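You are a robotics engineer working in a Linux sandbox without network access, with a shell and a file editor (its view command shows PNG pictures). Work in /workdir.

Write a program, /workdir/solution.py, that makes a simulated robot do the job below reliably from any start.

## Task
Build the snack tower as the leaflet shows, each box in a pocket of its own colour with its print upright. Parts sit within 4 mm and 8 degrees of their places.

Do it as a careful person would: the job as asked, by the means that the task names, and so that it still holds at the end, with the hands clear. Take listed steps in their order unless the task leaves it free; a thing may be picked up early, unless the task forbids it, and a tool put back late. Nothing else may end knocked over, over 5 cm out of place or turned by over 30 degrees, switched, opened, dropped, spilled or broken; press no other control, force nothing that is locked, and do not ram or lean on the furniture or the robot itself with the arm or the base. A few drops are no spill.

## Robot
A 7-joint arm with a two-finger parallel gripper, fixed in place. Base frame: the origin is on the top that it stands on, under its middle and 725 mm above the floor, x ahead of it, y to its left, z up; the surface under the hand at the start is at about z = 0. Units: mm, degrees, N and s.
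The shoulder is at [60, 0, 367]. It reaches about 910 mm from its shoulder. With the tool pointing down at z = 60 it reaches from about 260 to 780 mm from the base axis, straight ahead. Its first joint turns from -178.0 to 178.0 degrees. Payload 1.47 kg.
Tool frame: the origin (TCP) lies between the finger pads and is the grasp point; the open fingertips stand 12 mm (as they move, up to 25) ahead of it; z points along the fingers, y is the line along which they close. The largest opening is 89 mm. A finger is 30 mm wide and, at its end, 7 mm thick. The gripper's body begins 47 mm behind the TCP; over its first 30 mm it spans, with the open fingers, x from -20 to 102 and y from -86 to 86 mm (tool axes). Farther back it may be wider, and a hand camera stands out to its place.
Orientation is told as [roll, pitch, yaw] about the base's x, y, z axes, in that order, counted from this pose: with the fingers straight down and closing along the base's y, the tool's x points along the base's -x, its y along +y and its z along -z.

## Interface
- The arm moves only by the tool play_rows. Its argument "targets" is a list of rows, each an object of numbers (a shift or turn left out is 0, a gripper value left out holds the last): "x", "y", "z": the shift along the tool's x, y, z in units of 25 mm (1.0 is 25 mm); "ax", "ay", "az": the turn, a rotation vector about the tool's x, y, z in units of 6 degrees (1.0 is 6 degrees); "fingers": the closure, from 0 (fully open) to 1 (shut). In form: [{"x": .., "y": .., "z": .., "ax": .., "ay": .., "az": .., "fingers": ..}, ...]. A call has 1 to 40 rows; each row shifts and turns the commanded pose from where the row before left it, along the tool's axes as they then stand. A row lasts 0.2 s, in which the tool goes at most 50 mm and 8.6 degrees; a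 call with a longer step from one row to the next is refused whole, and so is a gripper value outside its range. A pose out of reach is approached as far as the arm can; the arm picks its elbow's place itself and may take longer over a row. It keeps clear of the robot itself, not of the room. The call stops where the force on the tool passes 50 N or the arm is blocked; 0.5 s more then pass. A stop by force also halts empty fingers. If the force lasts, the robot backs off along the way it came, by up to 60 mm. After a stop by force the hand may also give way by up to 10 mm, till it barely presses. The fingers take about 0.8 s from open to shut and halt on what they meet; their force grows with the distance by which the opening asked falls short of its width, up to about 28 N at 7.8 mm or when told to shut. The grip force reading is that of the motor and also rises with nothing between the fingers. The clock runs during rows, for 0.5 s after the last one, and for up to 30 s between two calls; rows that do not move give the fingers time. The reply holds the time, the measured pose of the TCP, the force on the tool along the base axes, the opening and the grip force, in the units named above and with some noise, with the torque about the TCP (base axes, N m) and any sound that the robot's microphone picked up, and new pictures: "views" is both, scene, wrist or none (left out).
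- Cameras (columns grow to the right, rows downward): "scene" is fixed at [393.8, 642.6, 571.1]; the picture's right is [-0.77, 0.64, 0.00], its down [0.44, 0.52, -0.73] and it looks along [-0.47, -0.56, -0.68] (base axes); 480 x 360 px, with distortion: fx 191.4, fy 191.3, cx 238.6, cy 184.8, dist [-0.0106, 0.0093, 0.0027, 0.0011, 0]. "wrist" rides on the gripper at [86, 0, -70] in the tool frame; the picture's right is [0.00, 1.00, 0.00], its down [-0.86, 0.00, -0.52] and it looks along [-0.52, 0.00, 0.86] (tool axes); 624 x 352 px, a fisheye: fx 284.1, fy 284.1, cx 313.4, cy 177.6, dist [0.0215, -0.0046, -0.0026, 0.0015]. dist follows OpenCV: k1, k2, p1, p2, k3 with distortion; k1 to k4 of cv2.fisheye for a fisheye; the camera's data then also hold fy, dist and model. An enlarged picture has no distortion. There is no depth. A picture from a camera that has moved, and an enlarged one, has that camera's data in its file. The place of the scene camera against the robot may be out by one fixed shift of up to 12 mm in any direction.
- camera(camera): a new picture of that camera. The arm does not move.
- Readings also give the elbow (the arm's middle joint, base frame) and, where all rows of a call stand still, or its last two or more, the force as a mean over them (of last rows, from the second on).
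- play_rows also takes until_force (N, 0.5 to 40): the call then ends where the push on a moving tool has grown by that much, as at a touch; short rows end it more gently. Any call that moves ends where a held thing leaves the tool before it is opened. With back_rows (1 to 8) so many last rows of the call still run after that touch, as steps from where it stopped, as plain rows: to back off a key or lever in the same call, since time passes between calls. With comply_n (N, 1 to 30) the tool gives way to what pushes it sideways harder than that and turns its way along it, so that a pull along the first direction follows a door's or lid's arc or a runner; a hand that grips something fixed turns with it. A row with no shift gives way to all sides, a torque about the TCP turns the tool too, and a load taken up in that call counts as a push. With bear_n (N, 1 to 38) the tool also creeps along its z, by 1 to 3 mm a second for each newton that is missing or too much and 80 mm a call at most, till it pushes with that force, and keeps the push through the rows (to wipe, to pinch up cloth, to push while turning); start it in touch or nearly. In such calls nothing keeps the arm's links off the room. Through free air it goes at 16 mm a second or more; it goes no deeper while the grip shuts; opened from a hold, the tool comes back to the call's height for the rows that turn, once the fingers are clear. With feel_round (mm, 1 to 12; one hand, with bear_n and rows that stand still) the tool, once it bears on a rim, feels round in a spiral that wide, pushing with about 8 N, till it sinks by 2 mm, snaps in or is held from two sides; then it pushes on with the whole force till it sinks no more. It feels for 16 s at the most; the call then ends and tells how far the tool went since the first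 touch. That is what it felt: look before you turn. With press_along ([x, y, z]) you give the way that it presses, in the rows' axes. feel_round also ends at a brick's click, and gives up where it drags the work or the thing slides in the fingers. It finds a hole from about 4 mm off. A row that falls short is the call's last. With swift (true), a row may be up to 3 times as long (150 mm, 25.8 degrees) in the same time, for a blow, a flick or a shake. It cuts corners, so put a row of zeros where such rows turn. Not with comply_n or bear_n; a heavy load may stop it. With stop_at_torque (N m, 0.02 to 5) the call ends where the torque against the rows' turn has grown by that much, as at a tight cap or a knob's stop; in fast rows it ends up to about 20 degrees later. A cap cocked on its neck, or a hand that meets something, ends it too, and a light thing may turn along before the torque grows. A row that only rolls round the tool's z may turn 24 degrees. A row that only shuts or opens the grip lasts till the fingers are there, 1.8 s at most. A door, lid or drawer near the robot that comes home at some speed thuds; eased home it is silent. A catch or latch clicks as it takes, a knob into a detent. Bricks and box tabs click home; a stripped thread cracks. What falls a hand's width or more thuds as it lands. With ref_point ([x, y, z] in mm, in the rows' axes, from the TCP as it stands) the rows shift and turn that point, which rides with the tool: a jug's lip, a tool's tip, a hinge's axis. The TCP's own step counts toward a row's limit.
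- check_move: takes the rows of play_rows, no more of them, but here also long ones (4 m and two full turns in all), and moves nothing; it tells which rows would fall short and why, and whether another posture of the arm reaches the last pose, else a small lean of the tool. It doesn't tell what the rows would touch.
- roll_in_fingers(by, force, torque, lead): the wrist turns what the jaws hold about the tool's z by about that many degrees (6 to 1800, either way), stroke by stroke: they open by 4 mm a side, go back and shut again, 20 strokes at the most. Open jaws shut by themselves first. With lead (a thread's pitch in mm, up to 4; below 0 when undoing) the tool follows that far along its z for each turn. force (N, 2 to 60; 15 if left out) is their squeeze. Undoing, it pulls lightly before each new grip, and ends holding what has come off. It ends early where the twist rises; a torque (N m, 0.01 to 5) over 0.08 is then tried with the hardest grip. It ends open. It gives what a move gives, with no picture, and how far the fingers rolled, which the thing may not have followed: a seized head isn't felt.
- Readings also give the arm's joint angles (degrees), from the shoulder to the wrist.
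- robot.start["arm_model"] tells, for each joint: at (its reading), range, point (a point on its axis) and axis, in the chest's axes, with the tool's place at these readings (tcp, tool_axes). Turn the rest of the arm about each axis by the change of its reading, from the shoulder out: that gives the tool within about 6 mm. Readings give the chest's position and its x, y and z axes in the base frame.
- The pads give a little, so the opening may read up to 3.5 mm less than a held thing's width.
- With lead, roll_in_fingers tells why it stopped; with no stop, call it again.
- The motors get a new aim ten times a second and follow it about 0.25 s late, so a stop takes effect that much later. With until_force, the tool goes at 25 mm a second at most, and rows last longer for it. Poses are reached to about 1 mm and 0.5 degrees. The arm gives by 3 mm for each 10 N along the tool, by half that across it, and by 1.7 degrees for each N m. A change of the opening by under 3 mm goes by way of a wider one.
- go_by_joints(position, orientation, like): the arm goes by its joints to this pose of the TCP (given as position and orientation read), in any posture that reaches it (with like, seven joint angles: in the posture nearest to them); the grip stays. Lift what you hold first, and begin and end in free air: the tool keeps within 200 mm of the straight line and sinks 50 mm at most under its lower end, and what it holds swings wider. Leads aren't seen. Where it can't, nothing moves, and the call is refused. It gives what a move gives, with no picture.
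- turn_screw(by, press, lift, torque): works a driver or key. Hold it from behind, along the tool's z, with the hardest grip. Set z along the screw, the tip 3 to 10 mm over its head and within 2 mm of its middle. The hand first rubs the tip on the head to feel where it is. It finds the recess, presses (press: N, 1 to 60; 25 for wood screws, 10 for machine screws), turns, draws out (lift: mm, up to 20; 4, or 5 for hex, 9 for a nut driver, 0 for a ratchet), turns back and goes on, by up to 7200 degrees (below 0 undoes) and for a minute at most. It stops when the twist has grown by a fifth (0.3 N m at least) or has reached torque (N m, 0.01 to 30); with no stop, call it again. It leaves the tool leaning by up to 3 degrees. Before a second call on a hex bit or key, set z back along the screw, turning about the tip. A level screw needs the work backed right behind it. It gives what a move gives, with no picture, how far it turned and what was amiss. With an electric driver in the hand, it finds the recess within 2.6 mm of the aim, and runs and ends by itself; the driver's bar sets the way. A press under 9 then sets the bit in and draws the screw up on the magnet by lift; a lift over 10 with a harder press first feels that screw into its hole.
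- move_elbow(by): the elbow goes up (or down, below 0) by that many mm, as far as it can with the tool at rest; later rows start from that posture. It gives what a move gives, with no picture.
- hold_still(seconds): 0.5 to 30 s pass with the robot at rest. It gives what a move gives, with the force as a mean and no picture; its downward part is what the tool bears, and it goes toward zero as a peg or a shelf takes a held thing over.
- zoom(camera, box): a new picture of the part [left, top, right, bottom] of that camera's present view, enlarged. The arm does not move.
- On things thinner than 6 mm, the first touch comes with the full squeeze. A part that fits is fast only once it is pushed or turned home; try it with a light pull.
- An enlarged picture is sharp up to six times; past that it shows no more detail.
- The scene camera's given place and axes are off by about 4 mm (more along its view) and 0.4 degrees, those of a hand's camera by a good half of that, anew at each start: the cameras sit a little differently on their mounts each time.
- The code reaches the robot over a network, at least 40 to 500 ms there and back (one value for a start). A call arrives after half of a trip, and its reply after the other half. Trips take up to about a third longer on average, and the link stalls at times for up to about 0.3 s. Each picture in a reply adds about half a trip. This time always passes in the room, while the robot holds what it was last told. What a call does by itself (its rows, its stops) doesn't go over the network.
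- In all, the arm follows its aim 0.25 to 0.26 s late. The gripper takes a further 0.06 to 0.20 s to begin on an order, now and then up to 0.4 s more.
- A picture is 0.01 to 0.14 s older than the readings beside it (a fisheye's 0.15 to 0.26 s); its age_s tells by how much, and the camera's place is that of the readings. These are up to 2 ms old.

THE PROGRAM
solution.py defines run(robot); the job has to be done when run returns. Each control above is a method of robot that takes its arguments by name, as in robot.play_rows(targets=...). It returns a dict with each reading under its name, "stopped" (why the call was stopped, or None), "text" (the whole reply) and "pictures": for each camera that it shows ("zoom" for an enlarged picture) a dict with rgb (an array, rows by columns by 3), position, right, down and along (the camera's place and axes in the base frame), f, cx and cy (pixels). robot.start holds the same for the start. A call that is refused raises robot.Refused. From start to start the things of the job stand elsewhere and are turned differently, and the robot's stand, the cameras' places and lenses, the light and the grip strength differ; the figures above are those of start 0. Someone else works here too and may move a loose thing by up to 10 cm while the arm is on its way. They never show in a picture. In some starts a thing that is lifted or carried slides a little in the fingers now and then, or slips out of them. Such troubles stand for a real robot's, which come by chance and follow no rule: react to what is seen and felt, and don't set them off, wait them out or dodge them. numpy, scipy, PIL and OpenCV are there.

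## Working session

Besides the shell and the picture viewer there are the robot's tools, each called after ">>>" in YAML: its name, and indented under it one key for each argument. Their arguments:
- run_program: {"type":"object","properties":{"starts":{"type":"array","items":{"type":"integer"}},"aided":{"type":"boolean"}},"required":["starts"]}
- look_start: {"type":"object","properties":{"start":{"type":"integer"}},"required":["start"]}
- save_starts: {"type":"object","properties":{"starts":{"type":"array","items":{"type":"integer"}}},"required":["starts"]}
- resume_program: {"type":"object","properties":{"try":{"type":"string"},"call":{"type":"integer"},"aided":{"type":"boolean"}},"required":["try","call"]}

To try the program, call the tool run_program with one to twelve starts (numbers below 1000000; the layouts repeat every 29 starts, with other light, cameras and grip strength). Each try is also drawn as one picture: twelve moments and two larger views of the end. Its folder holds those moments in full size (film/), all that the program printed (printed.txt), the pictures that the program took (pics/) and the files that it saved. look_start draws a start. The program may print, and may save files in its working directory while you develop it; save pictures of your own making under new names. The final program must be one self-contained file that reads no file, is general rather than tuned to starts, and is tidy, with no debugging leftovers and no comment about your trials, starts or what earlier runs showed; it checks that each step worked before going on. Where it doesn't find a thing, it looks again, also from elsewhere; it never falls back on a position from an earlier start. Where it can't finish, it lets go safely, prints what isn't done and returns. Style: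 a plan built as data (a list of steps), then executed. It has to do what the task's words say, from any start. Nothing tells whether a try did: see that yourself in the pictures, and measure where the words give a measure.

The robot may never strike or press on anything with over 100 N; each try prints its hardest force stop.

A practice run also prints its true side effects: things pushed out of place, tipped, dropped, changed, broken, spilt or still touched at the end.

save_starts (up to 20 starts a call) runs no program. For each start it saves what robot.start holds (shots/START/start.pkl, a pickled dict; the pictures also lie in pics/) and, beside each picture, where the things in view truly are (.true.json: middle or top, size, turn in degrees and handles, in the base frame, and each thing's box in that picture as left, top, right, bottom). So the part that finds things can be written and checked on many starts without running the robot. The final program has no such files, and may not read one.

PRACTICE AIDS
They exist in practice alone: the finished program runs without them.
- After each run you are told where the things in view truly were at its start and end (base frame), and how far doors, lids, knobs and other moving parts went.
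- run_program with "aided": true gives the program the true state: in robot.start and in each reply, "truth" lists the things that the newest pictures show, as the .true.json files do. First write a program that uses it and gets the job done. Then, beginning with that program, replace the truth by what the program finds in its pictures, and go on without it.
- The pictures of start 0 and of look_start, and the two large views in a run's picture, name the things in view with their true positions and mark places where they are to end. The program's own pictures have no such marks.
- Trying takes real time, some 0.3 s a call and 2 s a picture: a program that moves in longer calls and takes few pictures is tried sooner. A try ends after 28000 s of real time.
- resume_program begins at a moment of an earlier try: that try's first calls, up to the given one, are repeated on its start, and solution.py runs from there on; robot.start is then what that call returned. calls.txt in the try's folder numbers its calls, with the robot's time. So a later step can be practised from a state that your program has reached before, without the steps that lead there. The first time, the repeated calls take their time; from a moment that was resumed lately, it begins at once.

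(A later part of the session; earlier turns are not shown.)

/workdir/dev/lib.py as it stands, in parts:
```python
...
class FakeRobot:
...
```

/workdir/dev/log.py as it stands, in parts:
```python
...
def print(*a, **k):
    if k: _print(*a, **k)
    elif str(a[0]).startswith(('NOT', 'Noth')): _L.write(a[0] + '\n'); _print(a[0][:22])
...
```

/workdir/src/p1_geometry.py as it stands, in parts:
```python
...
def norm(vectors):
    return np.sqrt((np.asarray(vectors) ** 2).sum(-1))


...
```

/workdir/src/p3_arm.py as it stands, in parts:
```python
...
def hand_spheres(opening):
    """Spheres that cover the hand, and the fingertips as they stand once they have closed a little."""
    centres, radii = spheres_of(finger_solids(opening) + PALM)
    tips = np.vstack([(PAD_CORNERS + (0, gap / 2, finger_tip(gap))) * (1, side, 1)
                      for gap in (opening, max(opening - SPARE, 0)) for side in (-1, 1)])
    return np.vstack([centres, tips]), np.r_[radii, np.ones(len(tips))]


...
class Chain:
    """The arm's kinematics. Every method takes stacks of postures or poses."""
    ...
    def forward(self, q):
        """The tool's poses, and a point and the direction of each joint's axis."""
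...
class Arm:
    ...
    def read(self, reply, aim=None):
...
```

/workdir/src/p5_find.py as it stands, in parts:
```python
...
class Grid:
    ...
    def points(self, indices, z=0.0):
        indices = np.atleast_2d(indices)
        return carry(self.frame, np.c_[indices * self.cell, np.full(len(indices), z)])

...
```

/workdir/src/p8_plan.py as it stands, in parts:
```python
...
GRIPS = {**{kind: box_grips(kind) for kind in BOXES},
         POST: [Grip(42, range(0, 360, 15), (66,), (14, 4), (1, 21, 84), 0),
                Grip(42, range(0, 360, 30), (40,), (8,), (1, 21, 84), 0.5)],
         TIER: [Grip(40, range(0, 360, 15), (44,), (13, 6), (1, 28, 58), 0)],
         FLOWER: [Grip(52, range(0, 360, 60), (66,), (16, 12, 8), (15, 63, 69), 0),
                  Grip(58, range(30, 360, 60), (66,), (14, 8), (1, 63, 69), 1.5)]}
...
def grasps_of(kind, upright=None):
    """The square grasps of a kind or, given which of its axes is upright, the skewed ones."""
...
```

```bash
cd /workdir; sed -n 1,270p src/p9*.py
```

```text
# ---------------------------------------------------------------- the job

# seats: where the parts go, in the frame of their carrier; depth: how far they slide in.
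Step = namedtuple("Step", "text kind carrier seats depth")

PLAN = [
    Step("centre post into the base", POST, BASE, [shift(z=BASE_FLOOR)], 18),
    Step("red boxes into the red pockets", RED_BOX, BASE, [at @ shift(z=BASE_FLOOR) for at in BASE_POCKETS[0::2]], 22),
    Step("blue boxes into the blue pockets", BLUE_BOX, BASE, [at @ shift(z=BASE_FLOOR) for at in BASE_POCKETS[1::2]], 22),
    Step("upper tier onto the post", TIER, POST, [shift(z=SHOULDER)], 16),
    Step("green boxes into the green pockets", GREEN_BOX, TIER, [at @ shift(z=TIER_FLOOR) for at in TIER_POCKETS], 16),
    Step("flower into the tier's hub", FLOWER, TIER, [shift(z=STEM_SEAT)], 58 - STEM_SEAT),
]

SURVEY = [(-130, 480), (170, 480), (130, 160), (130, -160), (170, -480), (-130, -480), (-150, -130)]     # table's frame
SQUEEZE = 12.0         # the fingers are told to close this much further than a thing is wide
PROBES = [point for point in lattice(*[steps(-2.4, 2.4, 1.2)] * 2) if 0 < norm(point) < 3]     # round a seat's middle
MISHAPS = 10           # in one step, before it is given up


class Builder:
    def __init__(self, robot):
        self.arm = Arm(robot)
        self.eyes = Eyes(self.arm)
        self.world = self.planner = self.base = None
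        self.held = None          # the thing in the fingers,
        self.hold = None          # its pose in the tool's frame,
        self.held_width = None    # and its width there
        self.taken_at = None      # the tool's pose when it took that thing
        self.spurned = []         # grasps that have come to nothing since a part last went in

    # ------------------------------------------------------------ keeping the picture of the table true

    def airspace(self):
        """The zones that the arm keeps clear of on its way: what is known, and all the room that missing things might take."""
        zones, missing = [self.world.obstacles(self.held)], self.world.missing()
        if missing:
            zones.append([block(HAND, *2 * TABLE_HALF, 0, 290 if LEAFLET in missing else 112, self.world.table)])
        return zones

    def view_of(self, target, distance, cost_of=FROM_ABOVE, span=None, through=()):
        """A list with one picture of the target, or none if the camera can't get there."""
        screens = self.world.solids(*through) + STAND + COLUMN if through else STAND + COLUMN
        if not self.eyes.go_to_see(target, self.airspace(), distance, cost_of, screens):
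            return []
        return [self.eyes.shoot(target, span) if span else self.eyes.shoot()]

    def find_the_table(self):
        self.arm.fingers(OPEN)
        self.arm.line(shift(z=max(0, 390 - self.arm.pose[2, 3])) @ self.arm.pose)
        unknown = [block(HAND, 4000, 4000, -100, 290), cylinder(HAND, 3000, 0, 1500, shift(60), bore=900)]
        views = []
        for bearing in sorted((-75, -15, 45, 100), key=lambda b: -b * np.sign(self.arm.q[0])):
            if self.eyes.go_to_see((shift(60) @ turn("z", bearing) @ shift(400))[:3, 3], [unknown], 540, FROM_ABOVE):
                views.append(self.eyes.shoot())
        if not views:
            raise Trouble("the table can't be seen")
        self.world = World(find_table(views))
        self.planner = Planner(self.arm, self.world)
        self.eyes.lens.gains = white_balance(views, self.world.table)
        return views

    def survey(self, bearing=None):
        """Pictures of the whole table, from above or leaning toward a bearing."""
        price = FROM_ABOVE if bearing is None else looking(-way_up(bearing, 30))
        return [view for x, y in SURVEY for view in self.view_of((self.world.table @ shift(x, y))[:3, 3], 480, price)]

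    def calibrate(self, views):
        """Finds how the camera sits on the hand, from views all round the base."""
        base, close = self.base, []
        for bearing, slant, roll in ((0, 0, 0), (90, 36, 90), (180, 45, 180), (270, 36, 270)):
            price = looking(-way_up(yaw_of(self.world.table) + bearing, slant), turn("z", roll)[:3, 0])
            close += self.view_of(base.middle, 290, price, 130)
        for reach in (8, 4, 2):
            fit(base, views + close, self.world.scenery(base), reach=reach, lens=self.eyes.lens)
        leaflet = self.world.all_of(LEAFLET)[0]
        fit(leaflet, views + close, self.world.scenery(leaflet), reach=10)
        return close

    def get_to_know_the_table(self):
        views = self.find_the_table()
        for bearing in (None, 0, 180):
            views += self.survey(bearing)
            for kind in (LEAFLET, BASE):
                if kind in self.world.missing():
                    self.world.discover(kind, views)
            if not {LEAFLET, BASE} & set(self.world.missing()):
                self.base = self.world.all_of(BASE)[0]
                self.world.discover_all(views + self.calibrate(views))
                return
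        raise Trouble("the base or the leaflet can't be found")

    def take_stock(self, views, **where):
        """Follows the tower, drops what the views show to be gone, and looks for all that is missing."""
        world, base = self.world, self.base
        if world.track(base, views) is False:
            world.find_again(base, views)
        for thing in [thing for step in PLAN[::-1] for thing in world.all_of(step.kind)]:
            if len(world.riders(thing)) == 1 and sum(world.is_gone(thing, view) for view in views) >= min(2, len(views)):
                world.forget(thing)
        for heights in ((4,), (4, 35, 95)):
            for step in PLAN:
                self.find_seated(step, views)
            world.discover_all(views, heights=heights, **where)

    def find_seated(self, step, views):
        """Notes missing parts that turn out to sit in the step's seats."""
        for seat in self.free_seats(step):
            if step.kind in self.world.missing():
                search = Search(step.kind, views, self.world.scenery())
                sighting = max((search.judge(seat @ turn("z", yaw), trust(2, 3)) for yaw in (0, 30)[:1 + (step.kind is FLOWER)]),
                               key=lambda s: s.share)
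                if sighting.share > 0.68 and sighting.purity > -0.6 and self.sits(sighting.thing, seat):
                    self.note_seated(sighting.thing, seat, self.world.all_of(step.carrier)[0])
                    self.world.things.append(sighting.thing)

    def search_near(self, point):
        """Looks round a point from three sides, and then all over the table if things are still missing."""
        self.arm.fingers(OPEN)
        point = point * (1, 1, 0)
        views = [view for bearing in (60, 180, 300)
                 for view in self.view_of(point, 400, looking(-way_up(yaw_of(self.world.table) + bearing, 30)))]
        if views:
            self.take_stock(views, frame=shift(*point), half=(260, 260))

    def search_everywhere(self, kind):
        """Looks over the table, each time from elsewhere, till a missing thing of this kind is found."""
        self.arm.fingers(OPEN)
        views, before = [], len(self.world.all_of(kind))
        for bearing in (None, 0, 120, 240):
            views = views[-len(SURVEY):] + self.survey(bearing)
            self.take_stock(views)
            if len(self.world.all_of(kind)) > before or kind not in self.world.missing():
                return
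        raise Trouble(f"a {kind.name} can't be found")

    def lost(self, thing, why):
        place = thing.middle
        self.world.forget(thing)
        return Missing(f"the {thing.kind.name} {why}", place)

    def confirm(self, thing, view):
        """Brings the thing's pose up to date, if the view shows it."""
        found = self.world.track(thing, [view])
        if found is False or (found is None and self.world.is_gone(thing, view)):
            raise self.lost(thing, "isn't where it was")

    def examine(self, thing):
        """Looks closely at a loose thing, to know just how it lies and which end is up."""
        last_way = None
        for _ in range(3):
            def price(ways, _):
                cost = 1.5 * np.arccos(-ways[:, 2])
                if thing.kind in BOXES:
                    cost += 8 * np.maximum(0.55 - np.abs(ways @ thing.pose[:3, 1]), 0)
                return cost if last_way is None else cost + 12 * np.maximum(ways @ last_way - 0.8, 0)
            views = self.view_of(thing.middle, 240, price, thing.kind.half.max() + 45, through=[thing])
            if not views:
                break
            if not self.world.study(thing, views[0]):
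                raise self.lost(thing, "isn't where it was")
            side = self.world.print_side(thing) if thing.kind in BOXES else 1
            if side < 0:
                thing.pose = end_for_end(thing.kind, thing.pose)
            if abs(side) > 0.06 and (last_way is not None or tilt_of(thing.pose) < 1):
                return
            last_way = views[0].pose[:3, 2]

    # ------------------------------------------------------------ seats

    def free_seats(self, step):
        taken = [thing.pose[:3, 3] for thing in self.world.all_of(step.kind) if thing.carrier]
        seats = [carrier.pose @ seat for carrier in self.world.all_of(step.carrier) for seat in step.seats
                 if carrier.carrier or carrier.kind is BASE]
        return [seat for seat in seats if all(norm(seat[:3, 3] - place) > 15 for place in taken)]

    @staticmethod
    def sits(thing, seat):
        centre = shift(z=thing.kind.half[2])
        twin = nearest_twin(thing.kind, seat, thing.pose)
        if thing.kind is FLOWER:
            return norm(thing.middle - (seat @ centre)[:3, 3]) < 4 and tilt_of(thing.pose) < 7
        return within(thing.pose @ centre, twin @ centre, 3.5, 7)

    @staticmethod
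    def note_seated(thing, seat, carrier):
        """The thing stands level in its seat, a little toward where it was seen."""
        aside = (thing.middle - seat[:3, 3])[:2] / 2
        thing.pose, thing.carrier, thing.leans = shift(*aside) @ nearest_twin(thing.kind, seat, thing.pose), carrier, False

    def seat_goals(self, step, thing):
        """The free seats that no stray thing lies across."""
        strays = [solid for other in self.world.things if other is not thing and not other.carrier
                  and other.kind is not BASE for solid in other.solids]
        seats = [seat for seat in self.free_seats(step)
                 if clearance(strays, carry(seat, hull_of(step.kind))[None], np.zeros(1))[0] > 1]
        return [(twin, 0) for seat in seats for twin in twins(step.kind, seat)]

    # ------------------------------------------------------------ handling

    def go(self, goal, why, **options):
        self.arm.line(goal, **options)
        if self.arm.reply["stopped"] or not within(self.arm.pose, goal, 8, 4):
            raise Trouble(f"{why}: {self.arm.reply['stopped'] or 'the arm fell short'}")

    def take(self, thing, move):
        arm, planned = self.arm, thing.pose @ move.entry
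        arm.fingers(move.opening)
        arm.travel(self.airspace(), move.to_take)
        self.confirm(thing, self.eyes.shoot())
        goal, away = thing.pose @ move.entry, arm.aim
        if not within(goal, planned, 5, 10) or hand_gaps(self.world.obstacles(thing), goal[None], arm.opening)[0] < TIGHT / 2:
            thing.views = []
            raise Trouble(f"the {thing.kind.name} has shifted")
        arm.settle(goal @ shift(z=-apart(goal, arm.pose)[0]))
        if not arm.line(goal @ inverse(arm.pose) @ arm.aim, pitch=5, until_force=5):
            arm.line(away)
            raise self.lost(thing, "was touched too early")
        arm.settle(goal)
        arm.fingers(move.width - SQUEEZE)
        if not -6 < arm.width - move.width < 4:
            arm.fingers(max(gape(arm.width), move.opening))
            arm.line(away)
            raise self.lost(thing, "wasn't gripped well")
        self.held, self.hold, self.held_width = thing, inverse(arm.pose) @ goal @ inverse(move.grasp), move.width
        self.taken_at, arm.opening, thing.views, thing.carrier = arm.pose, move.width, [], None
        self.lift()

    def load(self):
        return carry(self.hold, hull_of(self.held.kind))

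    def lift(self):
        up = self.planner.way_off(self.arm.q, self.world.obstacles(self.held), self.held_width, self.load())
        rise = 40 * UP if up is None else self.arm.chain.forward(up[None])[0][0, :3, 3] - self.arm.pose[:3, 3]
        self.go(shift(*rise) @ self.arm.aim, "lifting", pitch=15)
        self.check_grip()

    def carry_to(self, posture):
        self.arm.travel(self.airspace(), posture, self.load(), self.world.risk)

    def check_grip(self):
        """Notes where the held thing is now, or that it has left the fingers."""
        thing = self.held
        thing.pose = self.arm.pose @ self.hold
        if self.arm.width < self.held_width - SQUEEZE + 2:
            self.held = None
            raise self.lost(thing, "slipped out")

    def measure_hold(self, view):
        """Finds how the thing lies in the fingers."""
        self.check_grip()
        thing, scenery = self.held, self.world.scenery(self.held)
        downs = np.array([UP, self.arm.pose[:3, :3] @ self.taken_at[2, :3]])     # it may have slid along either
        spread = np.linalg.inv(trust((1.2, 0.7, 1.2), (1.5, 1.2 + 2 * norm(downs[0] - downs[1]), 2), self.arm.pose))
        spread[:3, :3] += 8 * downs.T @ downs
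        trial = Thing(thing.kind, thing.pose)
        share, _ = fit(trial, [view], scenery, np.linalg.inv(spread), reach=5)
        if share < 0.75:
            for slide, swing, tip in product((0, 8, 16), (0, -12, 12, -24, 24), (0, -9, 9)):
                slipped = shift(z=10) @ turn("y", swing) @ turn("x", tip) @ shift(z=-10) @ self.hold
                other = Thing(thing.kind, shift(z=-slide) @ self.arm.pose @ slipped)
                other_share, _ = fit(other, [view], scenery, trust((4, 0.7, 4), (3, 6, 3), self.arm.pose), reach=6)
                if other_share > share + 0.08:
                    trial, share = other, other_share
        if share < 0.35:
            raise Trouble(f"the {thing.kind.name} can't be made out in the fingers")
        thing.pose, self.hold = trial.pose, inverse(self.arm.pose) @ trial.pose

    def carrier_pose(self, step, view):
        """Follows the tower as a whole, and returns just where the view shows the step's carrier."""
```

```bash
cd /workdir; sed -n 271,520p src/p9*.py; cat dev/why.py dev/lib.py dev/log.py dev/s.sh
```

```text
        carrier = self.world.all_of(step.carrier)[0]
        found = self.world.track(self.base, [view], trust((2, 2, 0.05), (0.05, 0.05, 2)))
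        trial = Thing(carrier.kind, carrier.pose)
        share, count = fit(trial, [view], self.world.scenery(carrier), trust((0.8, 0.8, 0.05), (0.05, 0.05, 0.7)), reach=2.5)
        if (found is False and share < 0.7) or (share < 0.3 and count > 40):
            raise Shifted("the tower isn't as it was")
        return trial.pose

    def hold_over(self, goal_in, height):
        """Brings the held thing over its goal, which goal_in finds in a view; returns the tool's pose that would set it there."""
        for _ in range(3):
            view = self.eyes.shoot()
            self.measure_hold(view)
            tool = goal_in(view) @ inverse(self.hold)
            if hand_gaps(self.world.obstacles(self.held), tool[None], self.held_width + SPARE / 2)[0] < -1:
                raise Trouble("the hand has no room, as the part lies in it")
            rise = self.arm.pose[2, 3] - tool[2, 3]
            level = shift(z=max(rise, height)) @ tool
            settled = rise < height + 12 and within(level, self.arm.pose, 3, 2.5)
            if rise > height + 12:
                self.go(level, "lining up", pitch=15)
                self.go(shift(z=height + 6) @ tool, "lowering", pitch=10, until_force=5)
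            else:
                self.go(shift(z=height) @ tool, "lining up", pitch=10)
            if settled:
                break
        self.arm.settle(shift(z=height) @ tool)
        return tool

    def lower(self, tool, force=3):
        """Lowers the held thing gently till it touches; returns how far short of that pose of the tool it stopped."""
        self.arm.line(shift(z=tool[2, 3] - self.arm.pose[2, 3] - 3.5) @ self.arm.aim, pitch=2, until_force=force)
        self.check_grip()
        return self.arm.pose[2, 3] - tool[2, 3]

    def push_home(self, tool, depth, probes):
        """Lowers the held thing into a seat of this depth; tells whether it is down.

        Where it meets the rim, it is raised and tried a little aside, first toward where the rim pushes it.
        """
        axes = (tool @ self.hold)[:3, :2]
        untried, aside = [axes @ point for point in PROBES], np.zeros(3)
        short = self.lower(tool)
        for _ in range(probes):
            if short <= depth - 7:
                break
            lead = aside / 2 + np.clip(self.arm.reply["force"], -1.5, 1.5) * (1, 1, 0)
            aside = untried.pop(np.argmin(norm(untried - lead)))
            over = shift(*aside + (short + 3) * UP) @ tool
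            self.go(shift(z=3) @ self.arm.aim, "raising")
            self.arm.line(over)
            self.arm.settle(over)
            short = self.lower(tool)
        if 1.5 < short <= depth - 7:
            short = self.lower(tool, 10)
        return short < 4

    def let_go(self):
        arm, thing = self.arm, self.held
        thing.pose, self.held = arm.pose @ self.hold, None
        arm.fingers(gape(self.held_width))
        back = self.planner.way_out(arm.q, -arm.pose[:3, 2], 50, self.world.obstacles(thing), arm.opening, left=thing.solids)
        distance = 60 if back is None else apart(arm.chain.forward(back[None])[0][0], arm.pose)[0]
        self.go(arm.aim @ shift(z=-distance), "drawing back", pitch=12)

    def insert(self, step, goal):
        """Puts the held thing into its seat, and looks whether it sits there."""
        thing, carrier = self.held, self.world.all_of(step.carrier)[0]
        seat = inverse(carrier.pose) @ goal
        for probes in (5, 10, len(PROBES)):
            tool = self.hold_over(lambda view: self.carrier_pose(step, view) @ seat, step.depth + 5)
            if self.push_home(tool, step.depth, probes):
                break
            self.go(shift(z=step.depth + 10 + tool[2, 3] - self.arm.pose[2, 3]) @ self.arm.aim, "backing out", pitch=10)
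        else:
            raise Trouble(f"the {thing.kind.name} doesn't go in")
        self.let_go()
        self.note_seated(thing, carrier.pose @ seat, carrier)
        view = self.eyes.shoot()
        goal = self.carrier_pose(step, view) @ seat
        if self.world.track(thing, [view], trust((1.5, 1.5, 1), 2)) is False or not self.sits(thing, goal):
            raise self.lost(thing, "doesn't seem to sit right")
        self.note_seated(thing, carrier.pose @ seat, carrier)

    def set_down(self, goal):
        thing = self.held
        self.lower(self.hold_over(lambda view: goal, 8))
        self.let_go()
        thing.pose, thing.leans = self.world.laid_down(thing), False

    def put_away(self):
        """Frees the hand: sets what it holds on a free place, or else lowers it where it is."""
        thing = self.held
        try:
            self.lift()
            grasp = Grasps(*[inverse(self.hold)[None], np.array([self.held_width])] * 2, np.zeros(1))
            goals = sum(self.planner.asides(thing), [])
            move = self.planner.cheapest(thing, grasp, goals, widely=True) if goals else None
            if move:
                self.carry_to(move.to_set)
                self.set_down(move.goal)
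        except Missing:
            raise
        except Trouble as trouble:
            print(f"  {trouble}")
        if self.held:
            self.check_grip()
            self.arm.line(shift(z=-lowest(thing.solids) - 3) @ self.arm.aim, pitch=4, until_force=3)
            self.let_go()
            raise self.lost(thing, "had to be let go")

    # ------------------------------------------------------------ the steps

    def next_part(self, step):
        """A stray thing that lies on the tower, else the step's loose part that is easiest to get at."""
        loose = [thing for thing in self.world.things if thing.kind in GRIPS and not thing.carrier]
        on_tower = [thing for thing in loose if norm((thing.middle - self.base.middle)[:2]) < 95]
        parts = on_tower or [thing for thing in loose if thing.kind is step.kind]
        return min(parts, key=lambda thing: (thing.failures, tilt_of(thing.pose) > 20, -self.room_round(thing)), default=None)

    def room_round(self, thing):
        others = [solid for other in self.world.things if other is not thing and other.kind in GRIPS for solid in other.solids]
        return clearance(others, thing.middle[None, None], np.zeros(1), 100)[0]

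    def move(self, thing, step=None):
        """Puts the thing into a seat of the step if that can be done, else where it is better placed."""
        thing.failures += 1
        self.examine(thing)
        seats = self.seat_goals(step, thing) if step else []
        move = self.planner.transfer(thing, [seats] + self.planner.asides(thing), self.spurned)
        if move is None:
            raise Trouble(f"the {thing.kind.name} can't be taken")
        self.spurned.append(move.entry)
        self.take(thing, move)
        self.carry_to(move.to_set)
        if any(move.goal is seat for seat, _ in seats):
            self.insert(step, move.goal)
            self.spurned = []
        else:
            self.set_down(move.goal)
            thing.failures = 0
            self.spurned.pop()

    def advance(self, step):
        """Gets one move further with the step."""
        thing = self.next_part(step)
        if thing is None:
            return self.search_everywhere(step.kind)
        self.move(thing, step if thing.kind is step.kind else None)
        if not self.unfinished():
            self.look_over_tower()

    def hemmed_in(self):
        """The parts that the tower, as it grows, would keep the hand from."""
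        poses, tower, found = {BASE: self.base.pose}, [], []
        for step in PLAN:
            for seat in step.seats:
                poses[step.kind] = poses[step.carrier] @ seat
                tower += placed(step.kind.solids, poses[step.kind])
            later = Planner(self.arm, self.world, tower)
            for thing in self.world.all_of(step.kind):
                if norm(thing.middle - poses[BASE][:3, 3]) < 330 and later.transfer(thing, later.asides(thing)) is None:
                    if self.planner.transfer(thing, self.planner.asides(thing)):
                        found.append(thing)
        return found

    def attempt(self, action, *details):
        """Does the action; after trouble, gets the hand free and the picture of the table true again."""
        try:
            action(*details)
        except Trouble as trouble:
            self.recover(trouble)

    def recover(self, trouble):
        for _ in range(3):
            print(f"  {trouble}")
            try:
                if self.held:
                    self.put_away()
                if isinstance(trouble, Missing):
                    self.search_near(trouble.place)
                if isinstance(trouble, Shifted):
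                    self.look_over_tower()
                return
            except Trouble as further:
                trouble = further

    def look_over_tower(self):
        """Looks at the tower from three sides; parts that have left their seats count as loose again."""
        self.arm.fingers(OPEN)
        middle = self.base.middle + 70 * UP
        views = [view for bearing in (70, 180, 290)
                 for view in self.view_of(middle, 340, looking(-way_up(yaw_of(self.world.table) + bearing, 50)), 160)]
        if views:
            self.take_stock(views)

    def unfinished(self):
        return [step for step in PLAN if sum(bool(thing.carrier) for thing in self.world.all_of(step.kind)) < len(step.seats)]

    def build(self):
        """Works on the first unfinished step till none is left or one has failed too often."""
        for thing in self.hemmed_in():
            if thing in self.world.things:
                self.attempt(self.move, thing)
        turns_left = {step.text: 2 * len(step.seats) + MISHAPS for step in PLAN}
        while self.unfinished():
            step = self.unfinished()[0]
            turns_left[step.text] -= 1
            if turns_left[step.text] < 0:
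                return
            self.attempt(self.advance, step)


class Missing(Trouble):
    """A thing isn't where it should be."""

    def __init__(self, text, place):
        super().__init__(text)
        self.place = place


class Shifted(Trouble):
    """The tower doesn't look as it should."""


def run(robot):
    builder = Builder(robot)
    try:
        builder.get_to_know_the_table()
    except Trouble as trouble:
        print(f"Nothing is built: {trouble}.")
        return
    builder.build()
    for step in PLAN:
        print(("NOT DONE: " if any(step is left for left in builder.unfinished()) else "done: ") + step.text)
exec(open('/workdir/dev/lib.py').read())
run,n=sys.argv[1].split(':'); run=glob.glob('/workdir/runs/*'+run)[-1]; v=load_p(run,int(n)); B=Builder(FakeRobot(int(run.split('start')[1])))
B.world=W=world_from(v.state); B.planner=P=Planner(B.arm,W); xy=np.array(list(map(float,sys.argv[2:4])))
th=min([t for t in W.things if t.kind in GRIPS],key=lambda t:norm(t.middle[:2]-xy)); print(th.kind.name,th.middle,tilt_of(th.pose),yaw_of(th.pose)); S=W.obstacles(th)
for up in (None,int(np.abs(th.pose[2,:3]).argmax()))[:1+(th.kind in BOXES)]:
  G=grasps_of(th.kind,up); poses=th.pose@G.entries
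  for w,o in sorted(set(zip(G.widths,G.openings))):
    k=np.flatnonzero((G.widths==w)&(G.openings==o)&np.isfinite(lean_cost(poses))); g=hand_gaps(S,poses[k],o); k2=k[g>TIGHT]; out=[up,'w',w,o,'n',len(k),'hand',len(k2),g.max().round(1) if len(g) else None]
    if len(k2):
        q,which=B.arm.chain.postures(poses[k2],True); out+=['ik',len(set(which))]
        if len(q):
            lg=B.arm.link_gaps(S,q); out+=['link',len(set(which[lg>8])),'gap',g[g>TIGHT][which].max().round(1),'ways',sum(P.ways(q[i],th.kind,G.poses[k2[which[i]]],w,S,o,True) is not None for i in np.argsort(-lg)[:20] if lg[i]>8)]
    if len(k2) or up is None: print(*out)
t=time.time(); m=P.transfer(th,P.asides(th)); print(m and (m.cost,m.width,m.opening,apart(m.entry,m.grasp)[1].round(),(th.pose@m.entry)[:3,2]),time.time()-t)
import glob,json,os,sys,pickle,time
for _f in sorted(glob.glob('/workdir/src/p*.py')): exec(compile(open(_f).read(),_f,'exec'))
KINDS={k.name:k for k in (RED_BOX,BLUE_BOX,GREEN_BOX,BASE,POST,TIER,FLOWER)}
def loadpic(f):
    f=os.path.splitext(f)[0]; j=json.load(open(f+'.json')); j['rgb']=cv2.imread(f+'.png')[...,::-1].copy(); return j
def loadview(f,lens,opening=OPEN):
    v=View(loadpic(f),lens); v.hand=placed(finger_solids(opening)+PALM[:1],v.reported@inverse(MOUNT)); v.name=f; return v
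def truth(s):
    T={}
    for c in ('scene','wrist'):
        for t in json.load(open(f'/workdir/shots/{s%29}/pics/000_{c}.true.json'))['things']: T[(t['name'],tuple(t['centre']))]=t
    return list(T.values())
def true_thing(t):
    k=KINDS[t['name']]; c=t['centre']
    return Thing(k,shift(c[0],c[1],c[2]-k.half[2])@turn('z',t['yaw']))
def draw(v,things,others=(),scale=1,gain=1.3,im=None,all_edges=False):
    if im is None: im=cv2.resize(np.clip(v.raw[...,::-1]*gain,0,255).astype(np.uint8),None,fx=scale,fy=scale,interpolation=cv2.INTER_CUBIC)
    for th in things:
        oth=[s for o in things if o is not th for s in o.solids]+list(others)
        pitch=float(max(1,4*norm(th.middle-v.eye)/v.f/scale))
        P=np.vstack([edges_of(s,v.eye,pitch)[0] for s in th.solids]) if all_edges else carry(th.pose,contour_of(th,v,oth,pitch).points)
        uv,d=v.project(P)
        for u in ((uv[(d>5)&v.shows(uv,0)]+.5)*scale-.5): cv2.circle(im,(int(round(u[0])),int(round(u[1]))),1 if all_edges else 0,(255,0,255) if all_edges else (0,255,255),-1)
    return im
def sheet(ims,cols,path='/tmp/m.png',size=None):
    if size: ims=[cv2.resize(i,(size,int(size*i.shape[0]/i.shape[1])),interpolation=cv2.INTER_AREA) for i in ims]
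    h=max(i.shape[0] for i in ims); w=max(i.shape[1] for i in ims); M=np.zeros((-(-len(ims)//cols)*h,cols*w,3),np.uint8)
    for k,i in enumerate(ims): M[k//cols*h:k//cols*h+i.shape[0],k%cols*w:k%cols*w+i.shape[1]]=i
    cv2.imwrite(path,M)
np.set_printoptions(precision=2,suppress=True,linewidth=170)
def load_data(path):
    D=pickle.load(open(path,'rb')); lens=Lens(); out={'table':D['table'],'lens':lens}
    for k in D:
        if not isinstance(D[k],list): continue
        out[k]=[]
        for p in D[k]:
            p=dict(p); p['rgb']=cv2.imdecode(p['rgb'],1); v=View(p,lens)
            v.hand=placed(finger_solids(p.get('width',OPEN))+PALM[:1],v.reported@inverse(MOUNT)); v.truth=p.get('truth'); v.tool=p.get('tool'); out[k].append(v)
    return out
def show(v,gain=1.3,scale=1): return draw(v,[],gain=gain,scale=scale)
def compare(things,T,verbose=False):
    """errors of found things against truth list"""
    out=[]
    for t in T:
        if t['name'] not in KINDS: continue
        c=np.array(t['centre']); same=[th for th in things if th.kind.name==t['name']]
        if not same: out.append(f"MISSING {t['name']} {c}"); continue
        th=min(same,key=lambda th:norm(th.middle-c)); d=norm(th.middle-c); tl=float(tilt_of(th.pose)); tl=min(tl,180-tl) if th.kind in BOXES else tl
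        per=360/th.kind.fold; dy=(yaw_of(th.pose)-t['yaw']+per/2)%per-per/2 if t['tilt']<10 else 0
        if verbose or d>4 or abs(tl-t['tilt'])>4 or abs(dy)>6: out.append(f"{t['name']} {c} d={th.middle-c} tilt {tl:.0f}/{t['tilt']} dyaw {dy:.1f}")
    return out
KINDS.update({k.name:k for k in FIXTURES}); ALLKINDS=dict(KINDS)
for k in FIXTURES: del KINDS[k.name]
def world_from(st):
    W=World(st['table']); W.things=[Thing(ALLKINDS[n],p) for n,p,*_ in st['things']]
    for th,(n,p,l,c) in zip(W.things,st['things']): th.leans=l; th.carrier=None if c is None else W.things[c]
    return W
def load_p(run,n,lens=None):
    p=pickle.load(open(f'{run}/p{n:03d}.pkl','rb')); p['rgb']=cv2.imdecode(p['rgb'],1); st=p['state']
    if lens is None:
        lens=Lens()
        if st: lens.gains,lens.error=st['gains'],st['error']
    v=View(p,lens); v.hand=placed(finger_solids(p['width'])+PALM[:1],v.reported@inverse(MOUNT)); v.state=st; v.truth=p['truth']; v.tool=p['tool']; return v
class FakeRobot:
    def __init__(s,n): s.start=pickle.load(open(f'/workdir/shots/{n%29}/start.pkl','rb'))

_bs=World.best_sighting
def _bs2(s,*a): s.last=_bs(s,*a); return s.last
World.best_sighting=_bs2


# ======== development logging only
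import pickle, traceback, os
_L = open('log.txt', 'w'); _S = dict(n=0, truth=None, pending=None, B=None, t0=time.time())
def _log(*a):
    B = _S['B']; print(f"[{B.arm.reply['clock']:.0f}s v{_S['n']}]", *a, file=_L, flush=True)
def _r(x, n=1): return np.round(np.asarray(x, float), n).tolist()
def _err(th):
    T = [t for t in (_S['truth'] or []) if t['name'] == th.kind.name]
    if not T: return ''
    t = min(T, key=lambda t: norm(np.array(t['centre']) - th.middle)); per = 360 / th.kind.fold
    return f" ERR{_r(th.middle - t['centre'])} tilt{float(tilt_of(th.pose)):.1f}/{t['tilt']} yaw{(yaw_of(th.pose) - t['yaw'] + per / 2) % per - per / 2:.1f}"
def _desc(th): return f"{th.kind.name[:6]}{_r(th.middle, 0)}t{float(tilt_of(th.pose)):.0f}{'L' if th.leans else ''}"
def _flush():
    if _S['pending'] is None: return
    n, v = _S['pending']; _S['pending'] = None; W = _S['B'].world
    im = np.clip(v.raw[..., ::-1] * 1.3, 0, 255).astype(np.uint8).copy()
    if W:
        for th in W.things:
            px, d = v.project(th.middle)
            if d < 0 or not v.shows(px, -200) or th.kind in FIXTURES: continue
            P = carry(th.pose, contour_of(th, v, W.solids(th), float(max(1, 4 * d / v.f))).points); uv, d = v.project(P)
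            for u in uv[(d > 5) & v.shows(uv, 0)]: im[int(round(u[1])), int(round(u[0]))] = (0, 255, 255)
    cv2.putText(im, str(n), (4, 20), 0, .7, (0, 255, 255), 2); cv2.imwrite(f'v{n:03d}.jpg', im, [1, 88])
class _Robot:
    def __init__(s, r): s.r = r; s.start = r.start; s.Refused = r.Refused
    def __getattr__(s, name):
        def call(**k):
            _flush()
            try: out = getattr(s.r, name)(**k)
            except s.Refused as e: _log('  REFUSED', name, e, _r(k.get('like', []), 0), _r(np.degrees(_S['B'].arm.q), 0)); raise
            if name == 'zoom': _S['truth'] = out.get('truth'); _S.setdefault('all', []).append(_S['truth'])
            elif out.get('stopped') and _S['B'] and 'as much as was asked' not in out['stopped']: _log('  STOP', name, out['stopped'][:110], _r(out['force']), _r(out['position']))
            elif out.get('stopped') and _S['B'] and k.get('until_force', 0) == 5: _log('  touch', _r(out['force']), _r(out['position']))
            if name == 'go_by_joints' and np.abs(np.array(out['joint angles']) - k['like']).max() > 6: _log('  JOINTS', _r(out['joint angles'], 0), 'like', _r(k['like'], 0))
            if 'thud' in out.get('text', '') or 'clatter' in out.get('text', ''): _log('  SOUND', [l for l in out['text'].split('\n') if 'thud' in l or 'clatter' in l][0][:120])
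            return out
        return call
def _wrap(cls, name, after, before=None):
    f = getattr(cls, name)
    def g(self, *a, **k):
        t = time.process_time(); pre = before(self, *a) if before else None
        out = f(self, *a, **k); _S['dt'] = time.process_time() - t; _S['pre'] = pre; after(self, out, *a); return out
    setattr(cls, name, g)
def _state():
    B = _S['B']; W = B.world
    return dict(table=W.table, things=[(t.kind.name, t.pose, t.leans, W.things.index(t.carrier) if t.carrier in W.things else None) for t in W.things], gains=B.eyes.lens.gains, error=B.eyes.lens.error, q=B.arm.q, width=B.arm.width, hold=B.hold, held=W.things.index(B.held) if B.held in W.things else None) if W else {}
_views = []
def _shot(self, v, *a):
    _S['n'] += 1; _S['pending'] = (_S['n'], v)
    p = v.reported
    pickle.dump(dict(rgb=cv2.imencode('.jpg', v.raw, [1, 97, cv2.IMWRITE_JPEG_SAMPLING_FACTOR, cv2.IMWRITE_JPEG_SAMPLING_FACTOR_444])[1], position=p[:3, 3], right=p[:3, 0], down=p[:3, 1], along=p[:3, 2], f=v.f, cx=v.centre[0], cy=v.centre[1], truth=_S['truth'], tool=self.arm.pose, width=self.arm.width, state=_state()), open(f"p{_S['n']:03d}.pkl", 'wb'))
_wrap(Eyes, 'shoot', _shot)
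_fit = fit
def fit(*a, **k):
    _S['fit'] = _fit(*a, **k); return _S['fit']
_wrap(World, 'best_sighting', lambda s, o, *a: setattr(s, 'last', o))
_wrap(World, 'discover', lambda s, o, kind, *a: _log('discover', kind.name, _desc(s.last.thing) if o else 'FAIL ' + _desc(s.last.thing), _r(s.last[1:], 2), f"{_S['dt']:.1f}s"))
_wrap(World, 'track', lambda s, o, th, *a: _log('  track', _desc(th), o, _r(_S['fit'], 2), 'moved', _r(apart(_S['pre'], th.pose)), _err(th)), lambda s, th, *a: th.pose.copy())
_wrap(World, 'print_side', lambda s, o, *a: _log('  print', _r(o, 3)))
_wrap(World, 'forget', lambda s, o, th: _log('forget', _desc(th)))
_wrap(Builder, 'calibrate', lambda s, o, *a: _log('lens', _r(s.eyes.lens.error[:3, 3], 2), _r(np.degrees(rotvec_of(s.eyes.lens.error)), 2), _r(s.eyes.lens.gains, 2), _r(_S['fit'], 2), 'table', _r(s.world.table[:2, 3]), _r(yaw_of(s.world.table))))
def _mv(s, m, th, *a):
    if m is None: return _log('PLAN none', _desc(th), f"{_S['dt']:.1f}s")
    _log('PLAN', _desc(th), f"cost {m.cost:.1f} w{m.width:.0f} lean {180 - tilt_of(th.pose @ m.grasp):.0f}/{180 - tilt_of(m.goal @ m.grasp):.0f} to {_r(m.goal[:3, 3], 0)} t{float(tilt_of(m.goal)):.0f} {_S['dt']:.1f}s")
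_wrap(Planner, 'transfer', _mv)
def _mh(s, o, v):
    d = s.hold @ shift(z=s.held.kind.half[2]); p = _S['pre'] @ shift(z=s.held.kind.half[2])
    _log('  hold', _r(_S['fit'], 2), 'd', _r(d[:3, 3] - p[:3, 3]), _r(np.degrees(rotvec_of(d @ inverse(p)))), 'w', s.arm.width, _err(s.held))
_wrap(Builder, 'measure_hold', _mh, lambda s, v: s.hold.copy())
_wrap(Builder, 'lower', lambda s, o, tool, *a: _log('  lower short', _r(o), 'off', _r(s.arm.pose[:2, 3] - tool[:2, 3]), 'F', _r(s.arm.reply['force'])))
_wrap(Builder, 'carrier_pose', lambda s, o, step, v: _log('  carrier', _r(_S['fit'], 2), 'd', _r(apart(o, s.world.all_of(step.carrier)[0].pose)), _err(Thing(step.carrier, o))))
_wrap(World, 'find_again', lambda s, o, th, *a: _log('FIND_AGAIN', _desc(th), _r(apart(_S['pre'], th.pose)), _err(th)), lambda s, th, *a: th.pose.copy())
_wrap(Router, 'find', lambda s, o, *a: (o is None or _S['dt'] > 6) and _log('  route', 'NOWAY' if o is None else len(o), f"{_S['dt']:.1f}s"))
_rec = Builder.recover
def _recover(s, trouble): _log('TROUBLE', trouble); return _rec(s, trouble)
Builder.recover = _recover
_init = Builder.__init__
def _binit(s, robot): _init(s, robot); _S['B'] = s
Builder.__init__ = _binit
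_run = run
_print = print
def print(*a, **k):
    if k: _print(*a, **k)
    elif str(a[0]).startswith(('NOT', 'Noth')): _L.write(a[0] + '\n'); _print(a[0][:22])
_tr = {}
def _final():
    B = _S['B']; T = {}
    for t in _S.get('all', [])[-3:]:
        for x in t or []: T[(x['name'], tuple(x['centre']))] = x
    T = list(T.values()); base = [t for t in T if t['name'] == 'tower base']
    if not base: return
    F = shift(*base[-1]['centre'][:2]) @ turn('z', base[-1]['yaw']); out = []
    for step in PLAN:
        up = {BASE: 0, POST: 12, TIER: 96}[step.carrier]
        for seat in step.seats:
            c = (F @ shift(z=up) @ seat @ shift(z=step.kind.half[2]))[:3, 3]
            near = [t for t in T if t['name'] == step.kind.name and norm(t['centre'] - c) < 30]
            out.append(step.kind.name[:3] + (f"{norm((near[-1]['centre'] - c)[:2]):.1f}/{near[-1]['centre'][2] - c[2]:.0f}/{near[-1]['tilt']}" if near else '?'))
    _log('FINAL', ' '.join(out))
def run(robot):
    try: _run(_Robot(robot))
    except Exception:
        _L.write(traceback.format_exc()); raise
    finally:
        _flush(); _final(); _log('END real', round(time.time() - _S['t0']), 'cpu', round(time.process_time())); pickle.dump(_state(), open('end.pkl', 'wb'))
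#!/bin/bash
# summary of a batch: s.sh 011
for d in /workdir/runs/$1_start*; do echo "== ${d##*/} $(tail -1 $d/log.txt)"; grep -a 'TROUBLE\|FINAL\|NOT DONE\|Noth\|Error\|STOP\|FAIL\|PLAN none\|NOWAY\|FIND_AG' $d/log.txt | grep -v 'STOP.*left the tool\|discover.*FAIL' | sed 's/; the commanded.*//; s/TROUBLE the/T/' | cut -c1-${2:-230} | awk '{k=$0; sub(/^\[[^]]*\]/,"",k); if (c[k]++<2) print}' | head -${3:-14}; done
```

```bash
cd /workdir; cp -r src /tmp/src_pre015; cat dev/ed.py dev/smoke.py; cat > /tmp/t.py <<'E'
exec(open('/workdir/dev/lib.py').read())
for k in GRIPS:
    G=grasps_of(k); print(k.name,len(G.costs),np.percentile(G.costs,[0,25,50,75,100]), len(hand_spheres(32.0)[0]))
c=Chain(FakeRobot(0).start); print(c.points, c.tool[:3,3])
r=np.random.default_rng(0); q=r.uniform(c.low,c.high,(20000,7)); p,pts,ax=c.forward(q)
for b in (200,230,255,270,285,300): print(b,norm(p[:,:3,3]-b*p[:,:3,2]-c.points[1]).max(), norm(p[:,:3,3]-b*p[:,:3,2]-pts[:,5]).mean())
E
OMP_NUM_THREADS=1 python3 /tmp/t.py; grep -a "PLAN" runs/01[24]_start*/log.txt | awk '{for(i=1;i<=NF;i++) if($i=="cost" && $(i+1)>7.5) print}' | cut -c1-150 | head -40
```

```text
def sub(p,a,b):
    import glob
    p=glob.glob('/workdir/src/'+p+'*')[0]; s=open(p).read(); assert s.count(a)==1,(p,s.count(a),a); open(p,'w').write(s.replace(a,b))
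def between_(p,a,b,new):
    import glob
    p=glob.glob('/workdir/src/'+p+'*')[0]; s=open(p).read(); assert s.count(a)==1,(p,s.count(a),a); i=s.index(a); j=s.index(b,i) if b else len(s); open(p,'w').write(s[:i]+new+s[j:])
exec(open('/workdir/dev/lib.py').read())
def first_full(run):
    for n in range(12,90):
        st=pickle.load(open(f'{run}/p{n:03d}.pkl','rb'))['state']
        if st and len(st["things"])>=19: return st
for a in sys.argv[1:]:
    run=glob.glob('/workdir/runs/*'+a)[-1]; st=first_full(run); B=Builder(FakeRobot(int(run.split('start')[1])))
    B.world=W=world_from(st); B.base=W.all_of(BASE)[0]; B.planner=P=Planner(B.arm,W); t0=t=time.time(); H=B.hemmed_in(); out=[f'hemmed {len(H)} {time.time()-t:.0f}s']; zs=[]; rt=[]; hops=[]
    for k in range(30):
        if not B.unfinished(): break
        step=B.unfinished()[0]; early=bool(H); th=H.pop(0) if H else B.next_part(step); t=time.time()
        if th is None: out.append('missing '+step.text); break
        seats=[] if early else B.seat_goals(step,th)
        m=P.transfer(th,[seats]+P.asides(th))
        if m is None:
            out.append(f'NONE {th.kind.name} {th.middle.round()}'); th.failures+=1
            if th.failures>2: break
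            continue
        direct=any(m.goal is s for s,_ in seats); skew=not np.allclose(m.entry,m.grasp)
        if m.cost>5 or time.time()-t>4: out.append(f"{th.kind.name[:3]} t{tilt_of(th.pose):.0f} c{m.cost:.0f} w{m.width:.0f} {180 - tilt_of(th.pose @ m.grasp):.0f}/{180 - tilt_of(m.goal @ m.grasp):.0f}{'' if direct else ' ASIDE'}{' SKEW'*skew}"+(f" {time.time()-t:.0f}s" if time.time()-t>4 else ''))
        if os.environ.get('ROUTE'):
            A=B.arm; S=W.obstacles(th); load=carry(inverse(m.grasp),hull_of(th.kind)); A.q=P.way_off(A.chain.solve((th.pose@m.grasp)[None],m.to_take[None])[0][0],S,m.width,load); A.opening=m.width; t=time.time()
            way=None if A.q is None else Router(A,[S],m.to_set,load,W.risk).find(); rt.append(time.time()-t)
            if way is None: out.append('NOWAY')
            else: zs.append(carry(A.chain.forward(np.vstack([np.linspace(a_,b_,12) for a_,b_ in zip(way,way[1:])]))[0],load.mean(0)[None])[:,0,2].max()); hops.append(len(way)-1)
        th.pose=m.goal
        if direct: th.carrier=W.all_of(step.carrier)[0]
    print(a[4:],f'{time.time()-t0:.0f}s',' | '.join(out),*(['\n    z',np.round(zs).astype(int),'hops',np.mean(hops).round(1),'t',np.round([np.mean(rt),max(rt)],1)] if zs else []),flush=True)
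red wafer box 2192 [0.   0.24 1.12 1.82 3.69] 246
blue wafer box 2192 [0.   0.24 1.12 1.82 3.69] 246
green mint box 2314 [0.   0.27 1.12 1.69 3.68] 246
centre post 1212 [0.03 0.12 0.21 0.33 0.67] 246
upper tier 528 [0.   0.03 0.06 0.16 0.24] 246
flower topper 630 [0.   0.03 1.5  2.84 5.5 ] 246
[[  60.     0.   367. ]
 [  60.     0.   367. ]
 [  23.3   46.9  653.9]
 [  58.6    9.5  664.5]
 [ 264.1 -214.3  488.5]
 [ 264.1 -214.3  488.5]
 [ 315.1 -270.6  391.5]] [ 315.1 -270.6  241.7]
200 737.9467813743116 89.2240438442943
230 726.4069834986943 77.80057840367635
255 725.1733692057343 76.40634790349253
270 728.0232489125732 79.42877312376187
285 733.7514414592962 85.02899505426709
300 741.3159002120467 92.7411990429667
runs/012_start1/log.txt:[68s v15] PLAN red wa[172.0, -212.0, 9.0]t90 cost 16.7 w40 lean 0/0 to [101.0, -439.0, 9.0] t90 1.4s
runs/012_start1/log.txt:[68s v15] PLAN green [147.0, -541.0, 18.0]t90 cost 7.7 w18 lean 45/45 to [74.0, -409.0, 0.0] t0 0.3s
runs/012_start1/log.txt:[68s v15] PLAN flower[114.0, -555.0, 35.0]t0 cost 12.4 w52 lean 15/15 to [5.0, -479.0, 0.0] t0 0.2s
runs/012_start1/log.txt:[754s v83] PLAN green [147.0, -540.0, 18.0]t90 cost 14.7 w18 lean 0/0 to [-35.0, -506.0, 18.0] t90 2.5s
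runs/012_start14/log.txt:[66s v15] PLAN green [573.0, -459.0, 9.0]t90 cost 10.7 w36 lean 45/45 to [272.0, -388.0, 0.0] t0 0.2s
runs/012_start14/log.txt:[519s v67] PLAN green [854.0, -163.0, 28.0]t0 cost 9.9 w18 lean 60/60 to [549.0, -186.0, 104.0] t0 1.8s
runs/012_start14/log.txt:[562s v73] PLAN green [854.0, -163.0, 28.0]t0 cost 13.0 w18 lean 60/60 to [548.0, -185.0, 104.0] t0 1.5s
runs/012_start16/log.txt:[68s v15] PLAN red wa[384.0, 298.0, 9.0]t90 cost 17.6 w80 lean 0/0 to [149.0, 482.0, 9.0] t90 1.5s
runs/012_start16/log.txt:[68s v15] PLAN flower[264.0, -184.0, 35.0]t0 cost 12.4 w52 lean 15/15 to [338.0, -342.0, 0.0] t0 0.2s
runs/012_start16/log.txt:[234s v32] PLAN red wa[383.0, 299.0, 9.0]t90 cost 16.0 w40 lean 0/0 to [427.0, 401.0, 9.0] t90 1.7s
runs/012_start16/log.txt:[396s v48] PLAN red wa[29.0, 290.0, 9.0]t90 cost 11.3 w40 lean 15/75 to [44.0, 345.0, 0.0] t0 0.6s
runs/012_start17/log.txt:[58s v15] PLAN blue w[305.0, -165.0, 20.0]t90 cost 12.3 w18 lean 0/90 to [39.0, -463.0, 0.0] t0 1.9s
runs/012_start17/log.txt:[58s v15] PLAN flower[363.0, -453.0, 43.0]t0 cost 12.4 w52 lean 15/15 to [387.0, -359.0, 0.0] t0 0.3s
runs/012_start17/log.txt:[429s v58] PLAN blue w[305.0, -165.0, 20.0]t90 cost 12.3 w18 lean 0/90 to [387.0, -186.0, 0.0] t0 1.6s
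runs/012_start19/log.txt:[100s v15] PLAN flower[570.0, 206.0, 43.0]t0 cost 12.4 w52 lean 15/15 to [513.0, -30.0, 0.0] t0 0.2s
runs/012_start19/log.txt:[306s v33] PLAN red wa[67.0, 485.0, 9.0]t90 cost 18.0 w80 lean 0/0 to [15.0, 559.0, 9.0] t90 0.9s
runs/012_start19/log.txt:[364s v38] PLAN red wa[-7.0, 525.0, 9.0]t90 cost 9.6 w40 lean 15/75 to [291.0, 277.0, 12.0] t0 1.2s
runs/012_start19/log.txt:[749s v69] PLAN blue w[-106.0, 483.0, 9.0]t90 cost 11.5 w40 lean 15/75 to [-215.0, 352.0, 0.0] t0 0.8s
runs/012_start19/log.txt:[835s v75] PLAN blue w[-260.0, 487.0, 9.0]t90 cost 16.9 w40 lean 0/0 to [-208.0, 530.0, 9.0] t90 0.8s
runs/012_start19/log.txt:[886s v80] PLAN blue w[-215.0, 491.0, 9.0]t90 cost 12.0 w40 lean 15/75 to [-215.0, 352.0, 0.0] t0 0.8s
runs/012_start2/log.txt:[60s v15] PLAN flower[249.0, -468.0, 35.0]t0 cost 12.2 w52 lean 15/15 to [74.0, -503.0, 0.0] t0 0.3s
runs/012_start2/log.txt:[579s v82] PLAN green [149.0, -727.0, 9.0]t90 cost 7.9 w36 lean 15/75 to [308.0, -269.0, 104.0] t0 0.8s
runs/012_start3/log.txt:[80s v15] PLAN red wa[422.0, 157.0, 9.0]t90 cost 15.8 w40 lean 0/0 to [216.0, 523.0, 9.0] t90 1.3s
runs/012_start3/log.txt:[80s v15] PLAN blue w[394.0, 296.0, 9.0]t90 cost 16.9 w40 lean 0/0 to [216.0, 523.0, 9.0] t90 1.0s
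runs/012_start3/log.txt:[479s v53] PLAN blue w[283.0, 397.0, 9.0]t90 cost 11.4 w40 lean 15/75 to [454.0, 426.0, 0.0] t0 0.6s
runs/012_start3/log.txt:[1222s v137] PLAN blue w[393.0, 296.0, 9.0]t90 cost 10.9 w40 lean 15/75 to [405.0, 377.0, 0.0] t0 0.5s
runs/012_start4/log.txt:[74s v15] PLAN flower[452.0, -502.0, 35.0]t0 cost 12.5 w52 lean 15/15 to [-30.0, -548.0, 0.0] t0 0.2s
runs/012_start4/log.txt:[498s v57] PLAN blue w[370.0, 190.0, 9.0]t90 cost 11.6 w40 lean 15/75 to [352.0, 215.0, 0.0] t0 1.0s
runs/012_start5/log.txt:[508s v65] PLAN blue w[455.0, -324.0, 9.0]t90 cost 17.4 w40 lean 15/15 to [588.0, 86.0, 9.0] t90 0.8s
runs/012_start5/log.txt:[562s v69] PLAN blue w[549.0, 64.0, 9.0]t90 cost 11.2 w40 lean 45/45 to [561.0, 57.0, 0.0] t0 0.7s
runs/012_start6/log.txt:[72s v15] PLAN red wa[344.0, 370.0, 20.0]t90 cost 8.8 w18 lean 30/60 to [317.0, 465.0, 0.0] t0 0.2s
runs/012_start6/log.txt:[72s v15] PLAN blue w[366.0, 239.0, 9.0]t90 cost 11.0 w40 lean 45/45 to [341.0, -345.0, 0.0] t0 0.4s
runs/012_start6/log.txt:[72s v15] PLAN green [750.0, 84.0, 28.0]t0 cost 8.4 w18 lean 0/0 to [709.0, -26.0, 0.0] t0 1.3s
runs/012_start6/log.txt:[72s v15] PLAN flower[501.0, -145.0, 43.0]t0 cost 12.3 w52 lean 15/15 to [365.0, -370.0, 0.0] t0 0.2s
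runs/012_start6/log.txt:[314s v37] PLAN red wa[344.0, 370.0, 20.0]t90 cost 16.0 w18 lean 15/15 to [309.0, 504.0, 20.0] t90 1.3s
runs/012_start6/log.txt:[552s v64] PLAN blue w[367.0, 239.0, 9.0]t90 cost 13.8 w40 lean 0/90 to [341.0, -345.0, 0.0] t0 1.9s
runs/012_start7/log.txt:[75s v15] PLAN green [679.0, -14.0, 9.0]t90 cost 18.3 w56 lean 0/0 to [328.0, -412.0, 9.0] t90 0.9s
runs/012_start7/log.txt:[75s v15] PLAN flower[318.0, -201.0, 35.0]t0 cost 12.4 w52 lean 15/15 to [331.0, -335.0, 0.0] t0 0.2s
runs/012_start7/log.txt:[685s v82] PLAN green [678.0, -14.0, 9.0]t90 cost 18.3 w56 lean 0/0 to [433.0, -363.0, 9.0] t90 0.5s
runs/012_start8/log.txt:[62s v15] PLAN flower[91.0, -436.0, 35.0]t0 cost 12.3 w52 lean 15/15 to [-30.0, -444.0, 0.0] t0 0.2s
```

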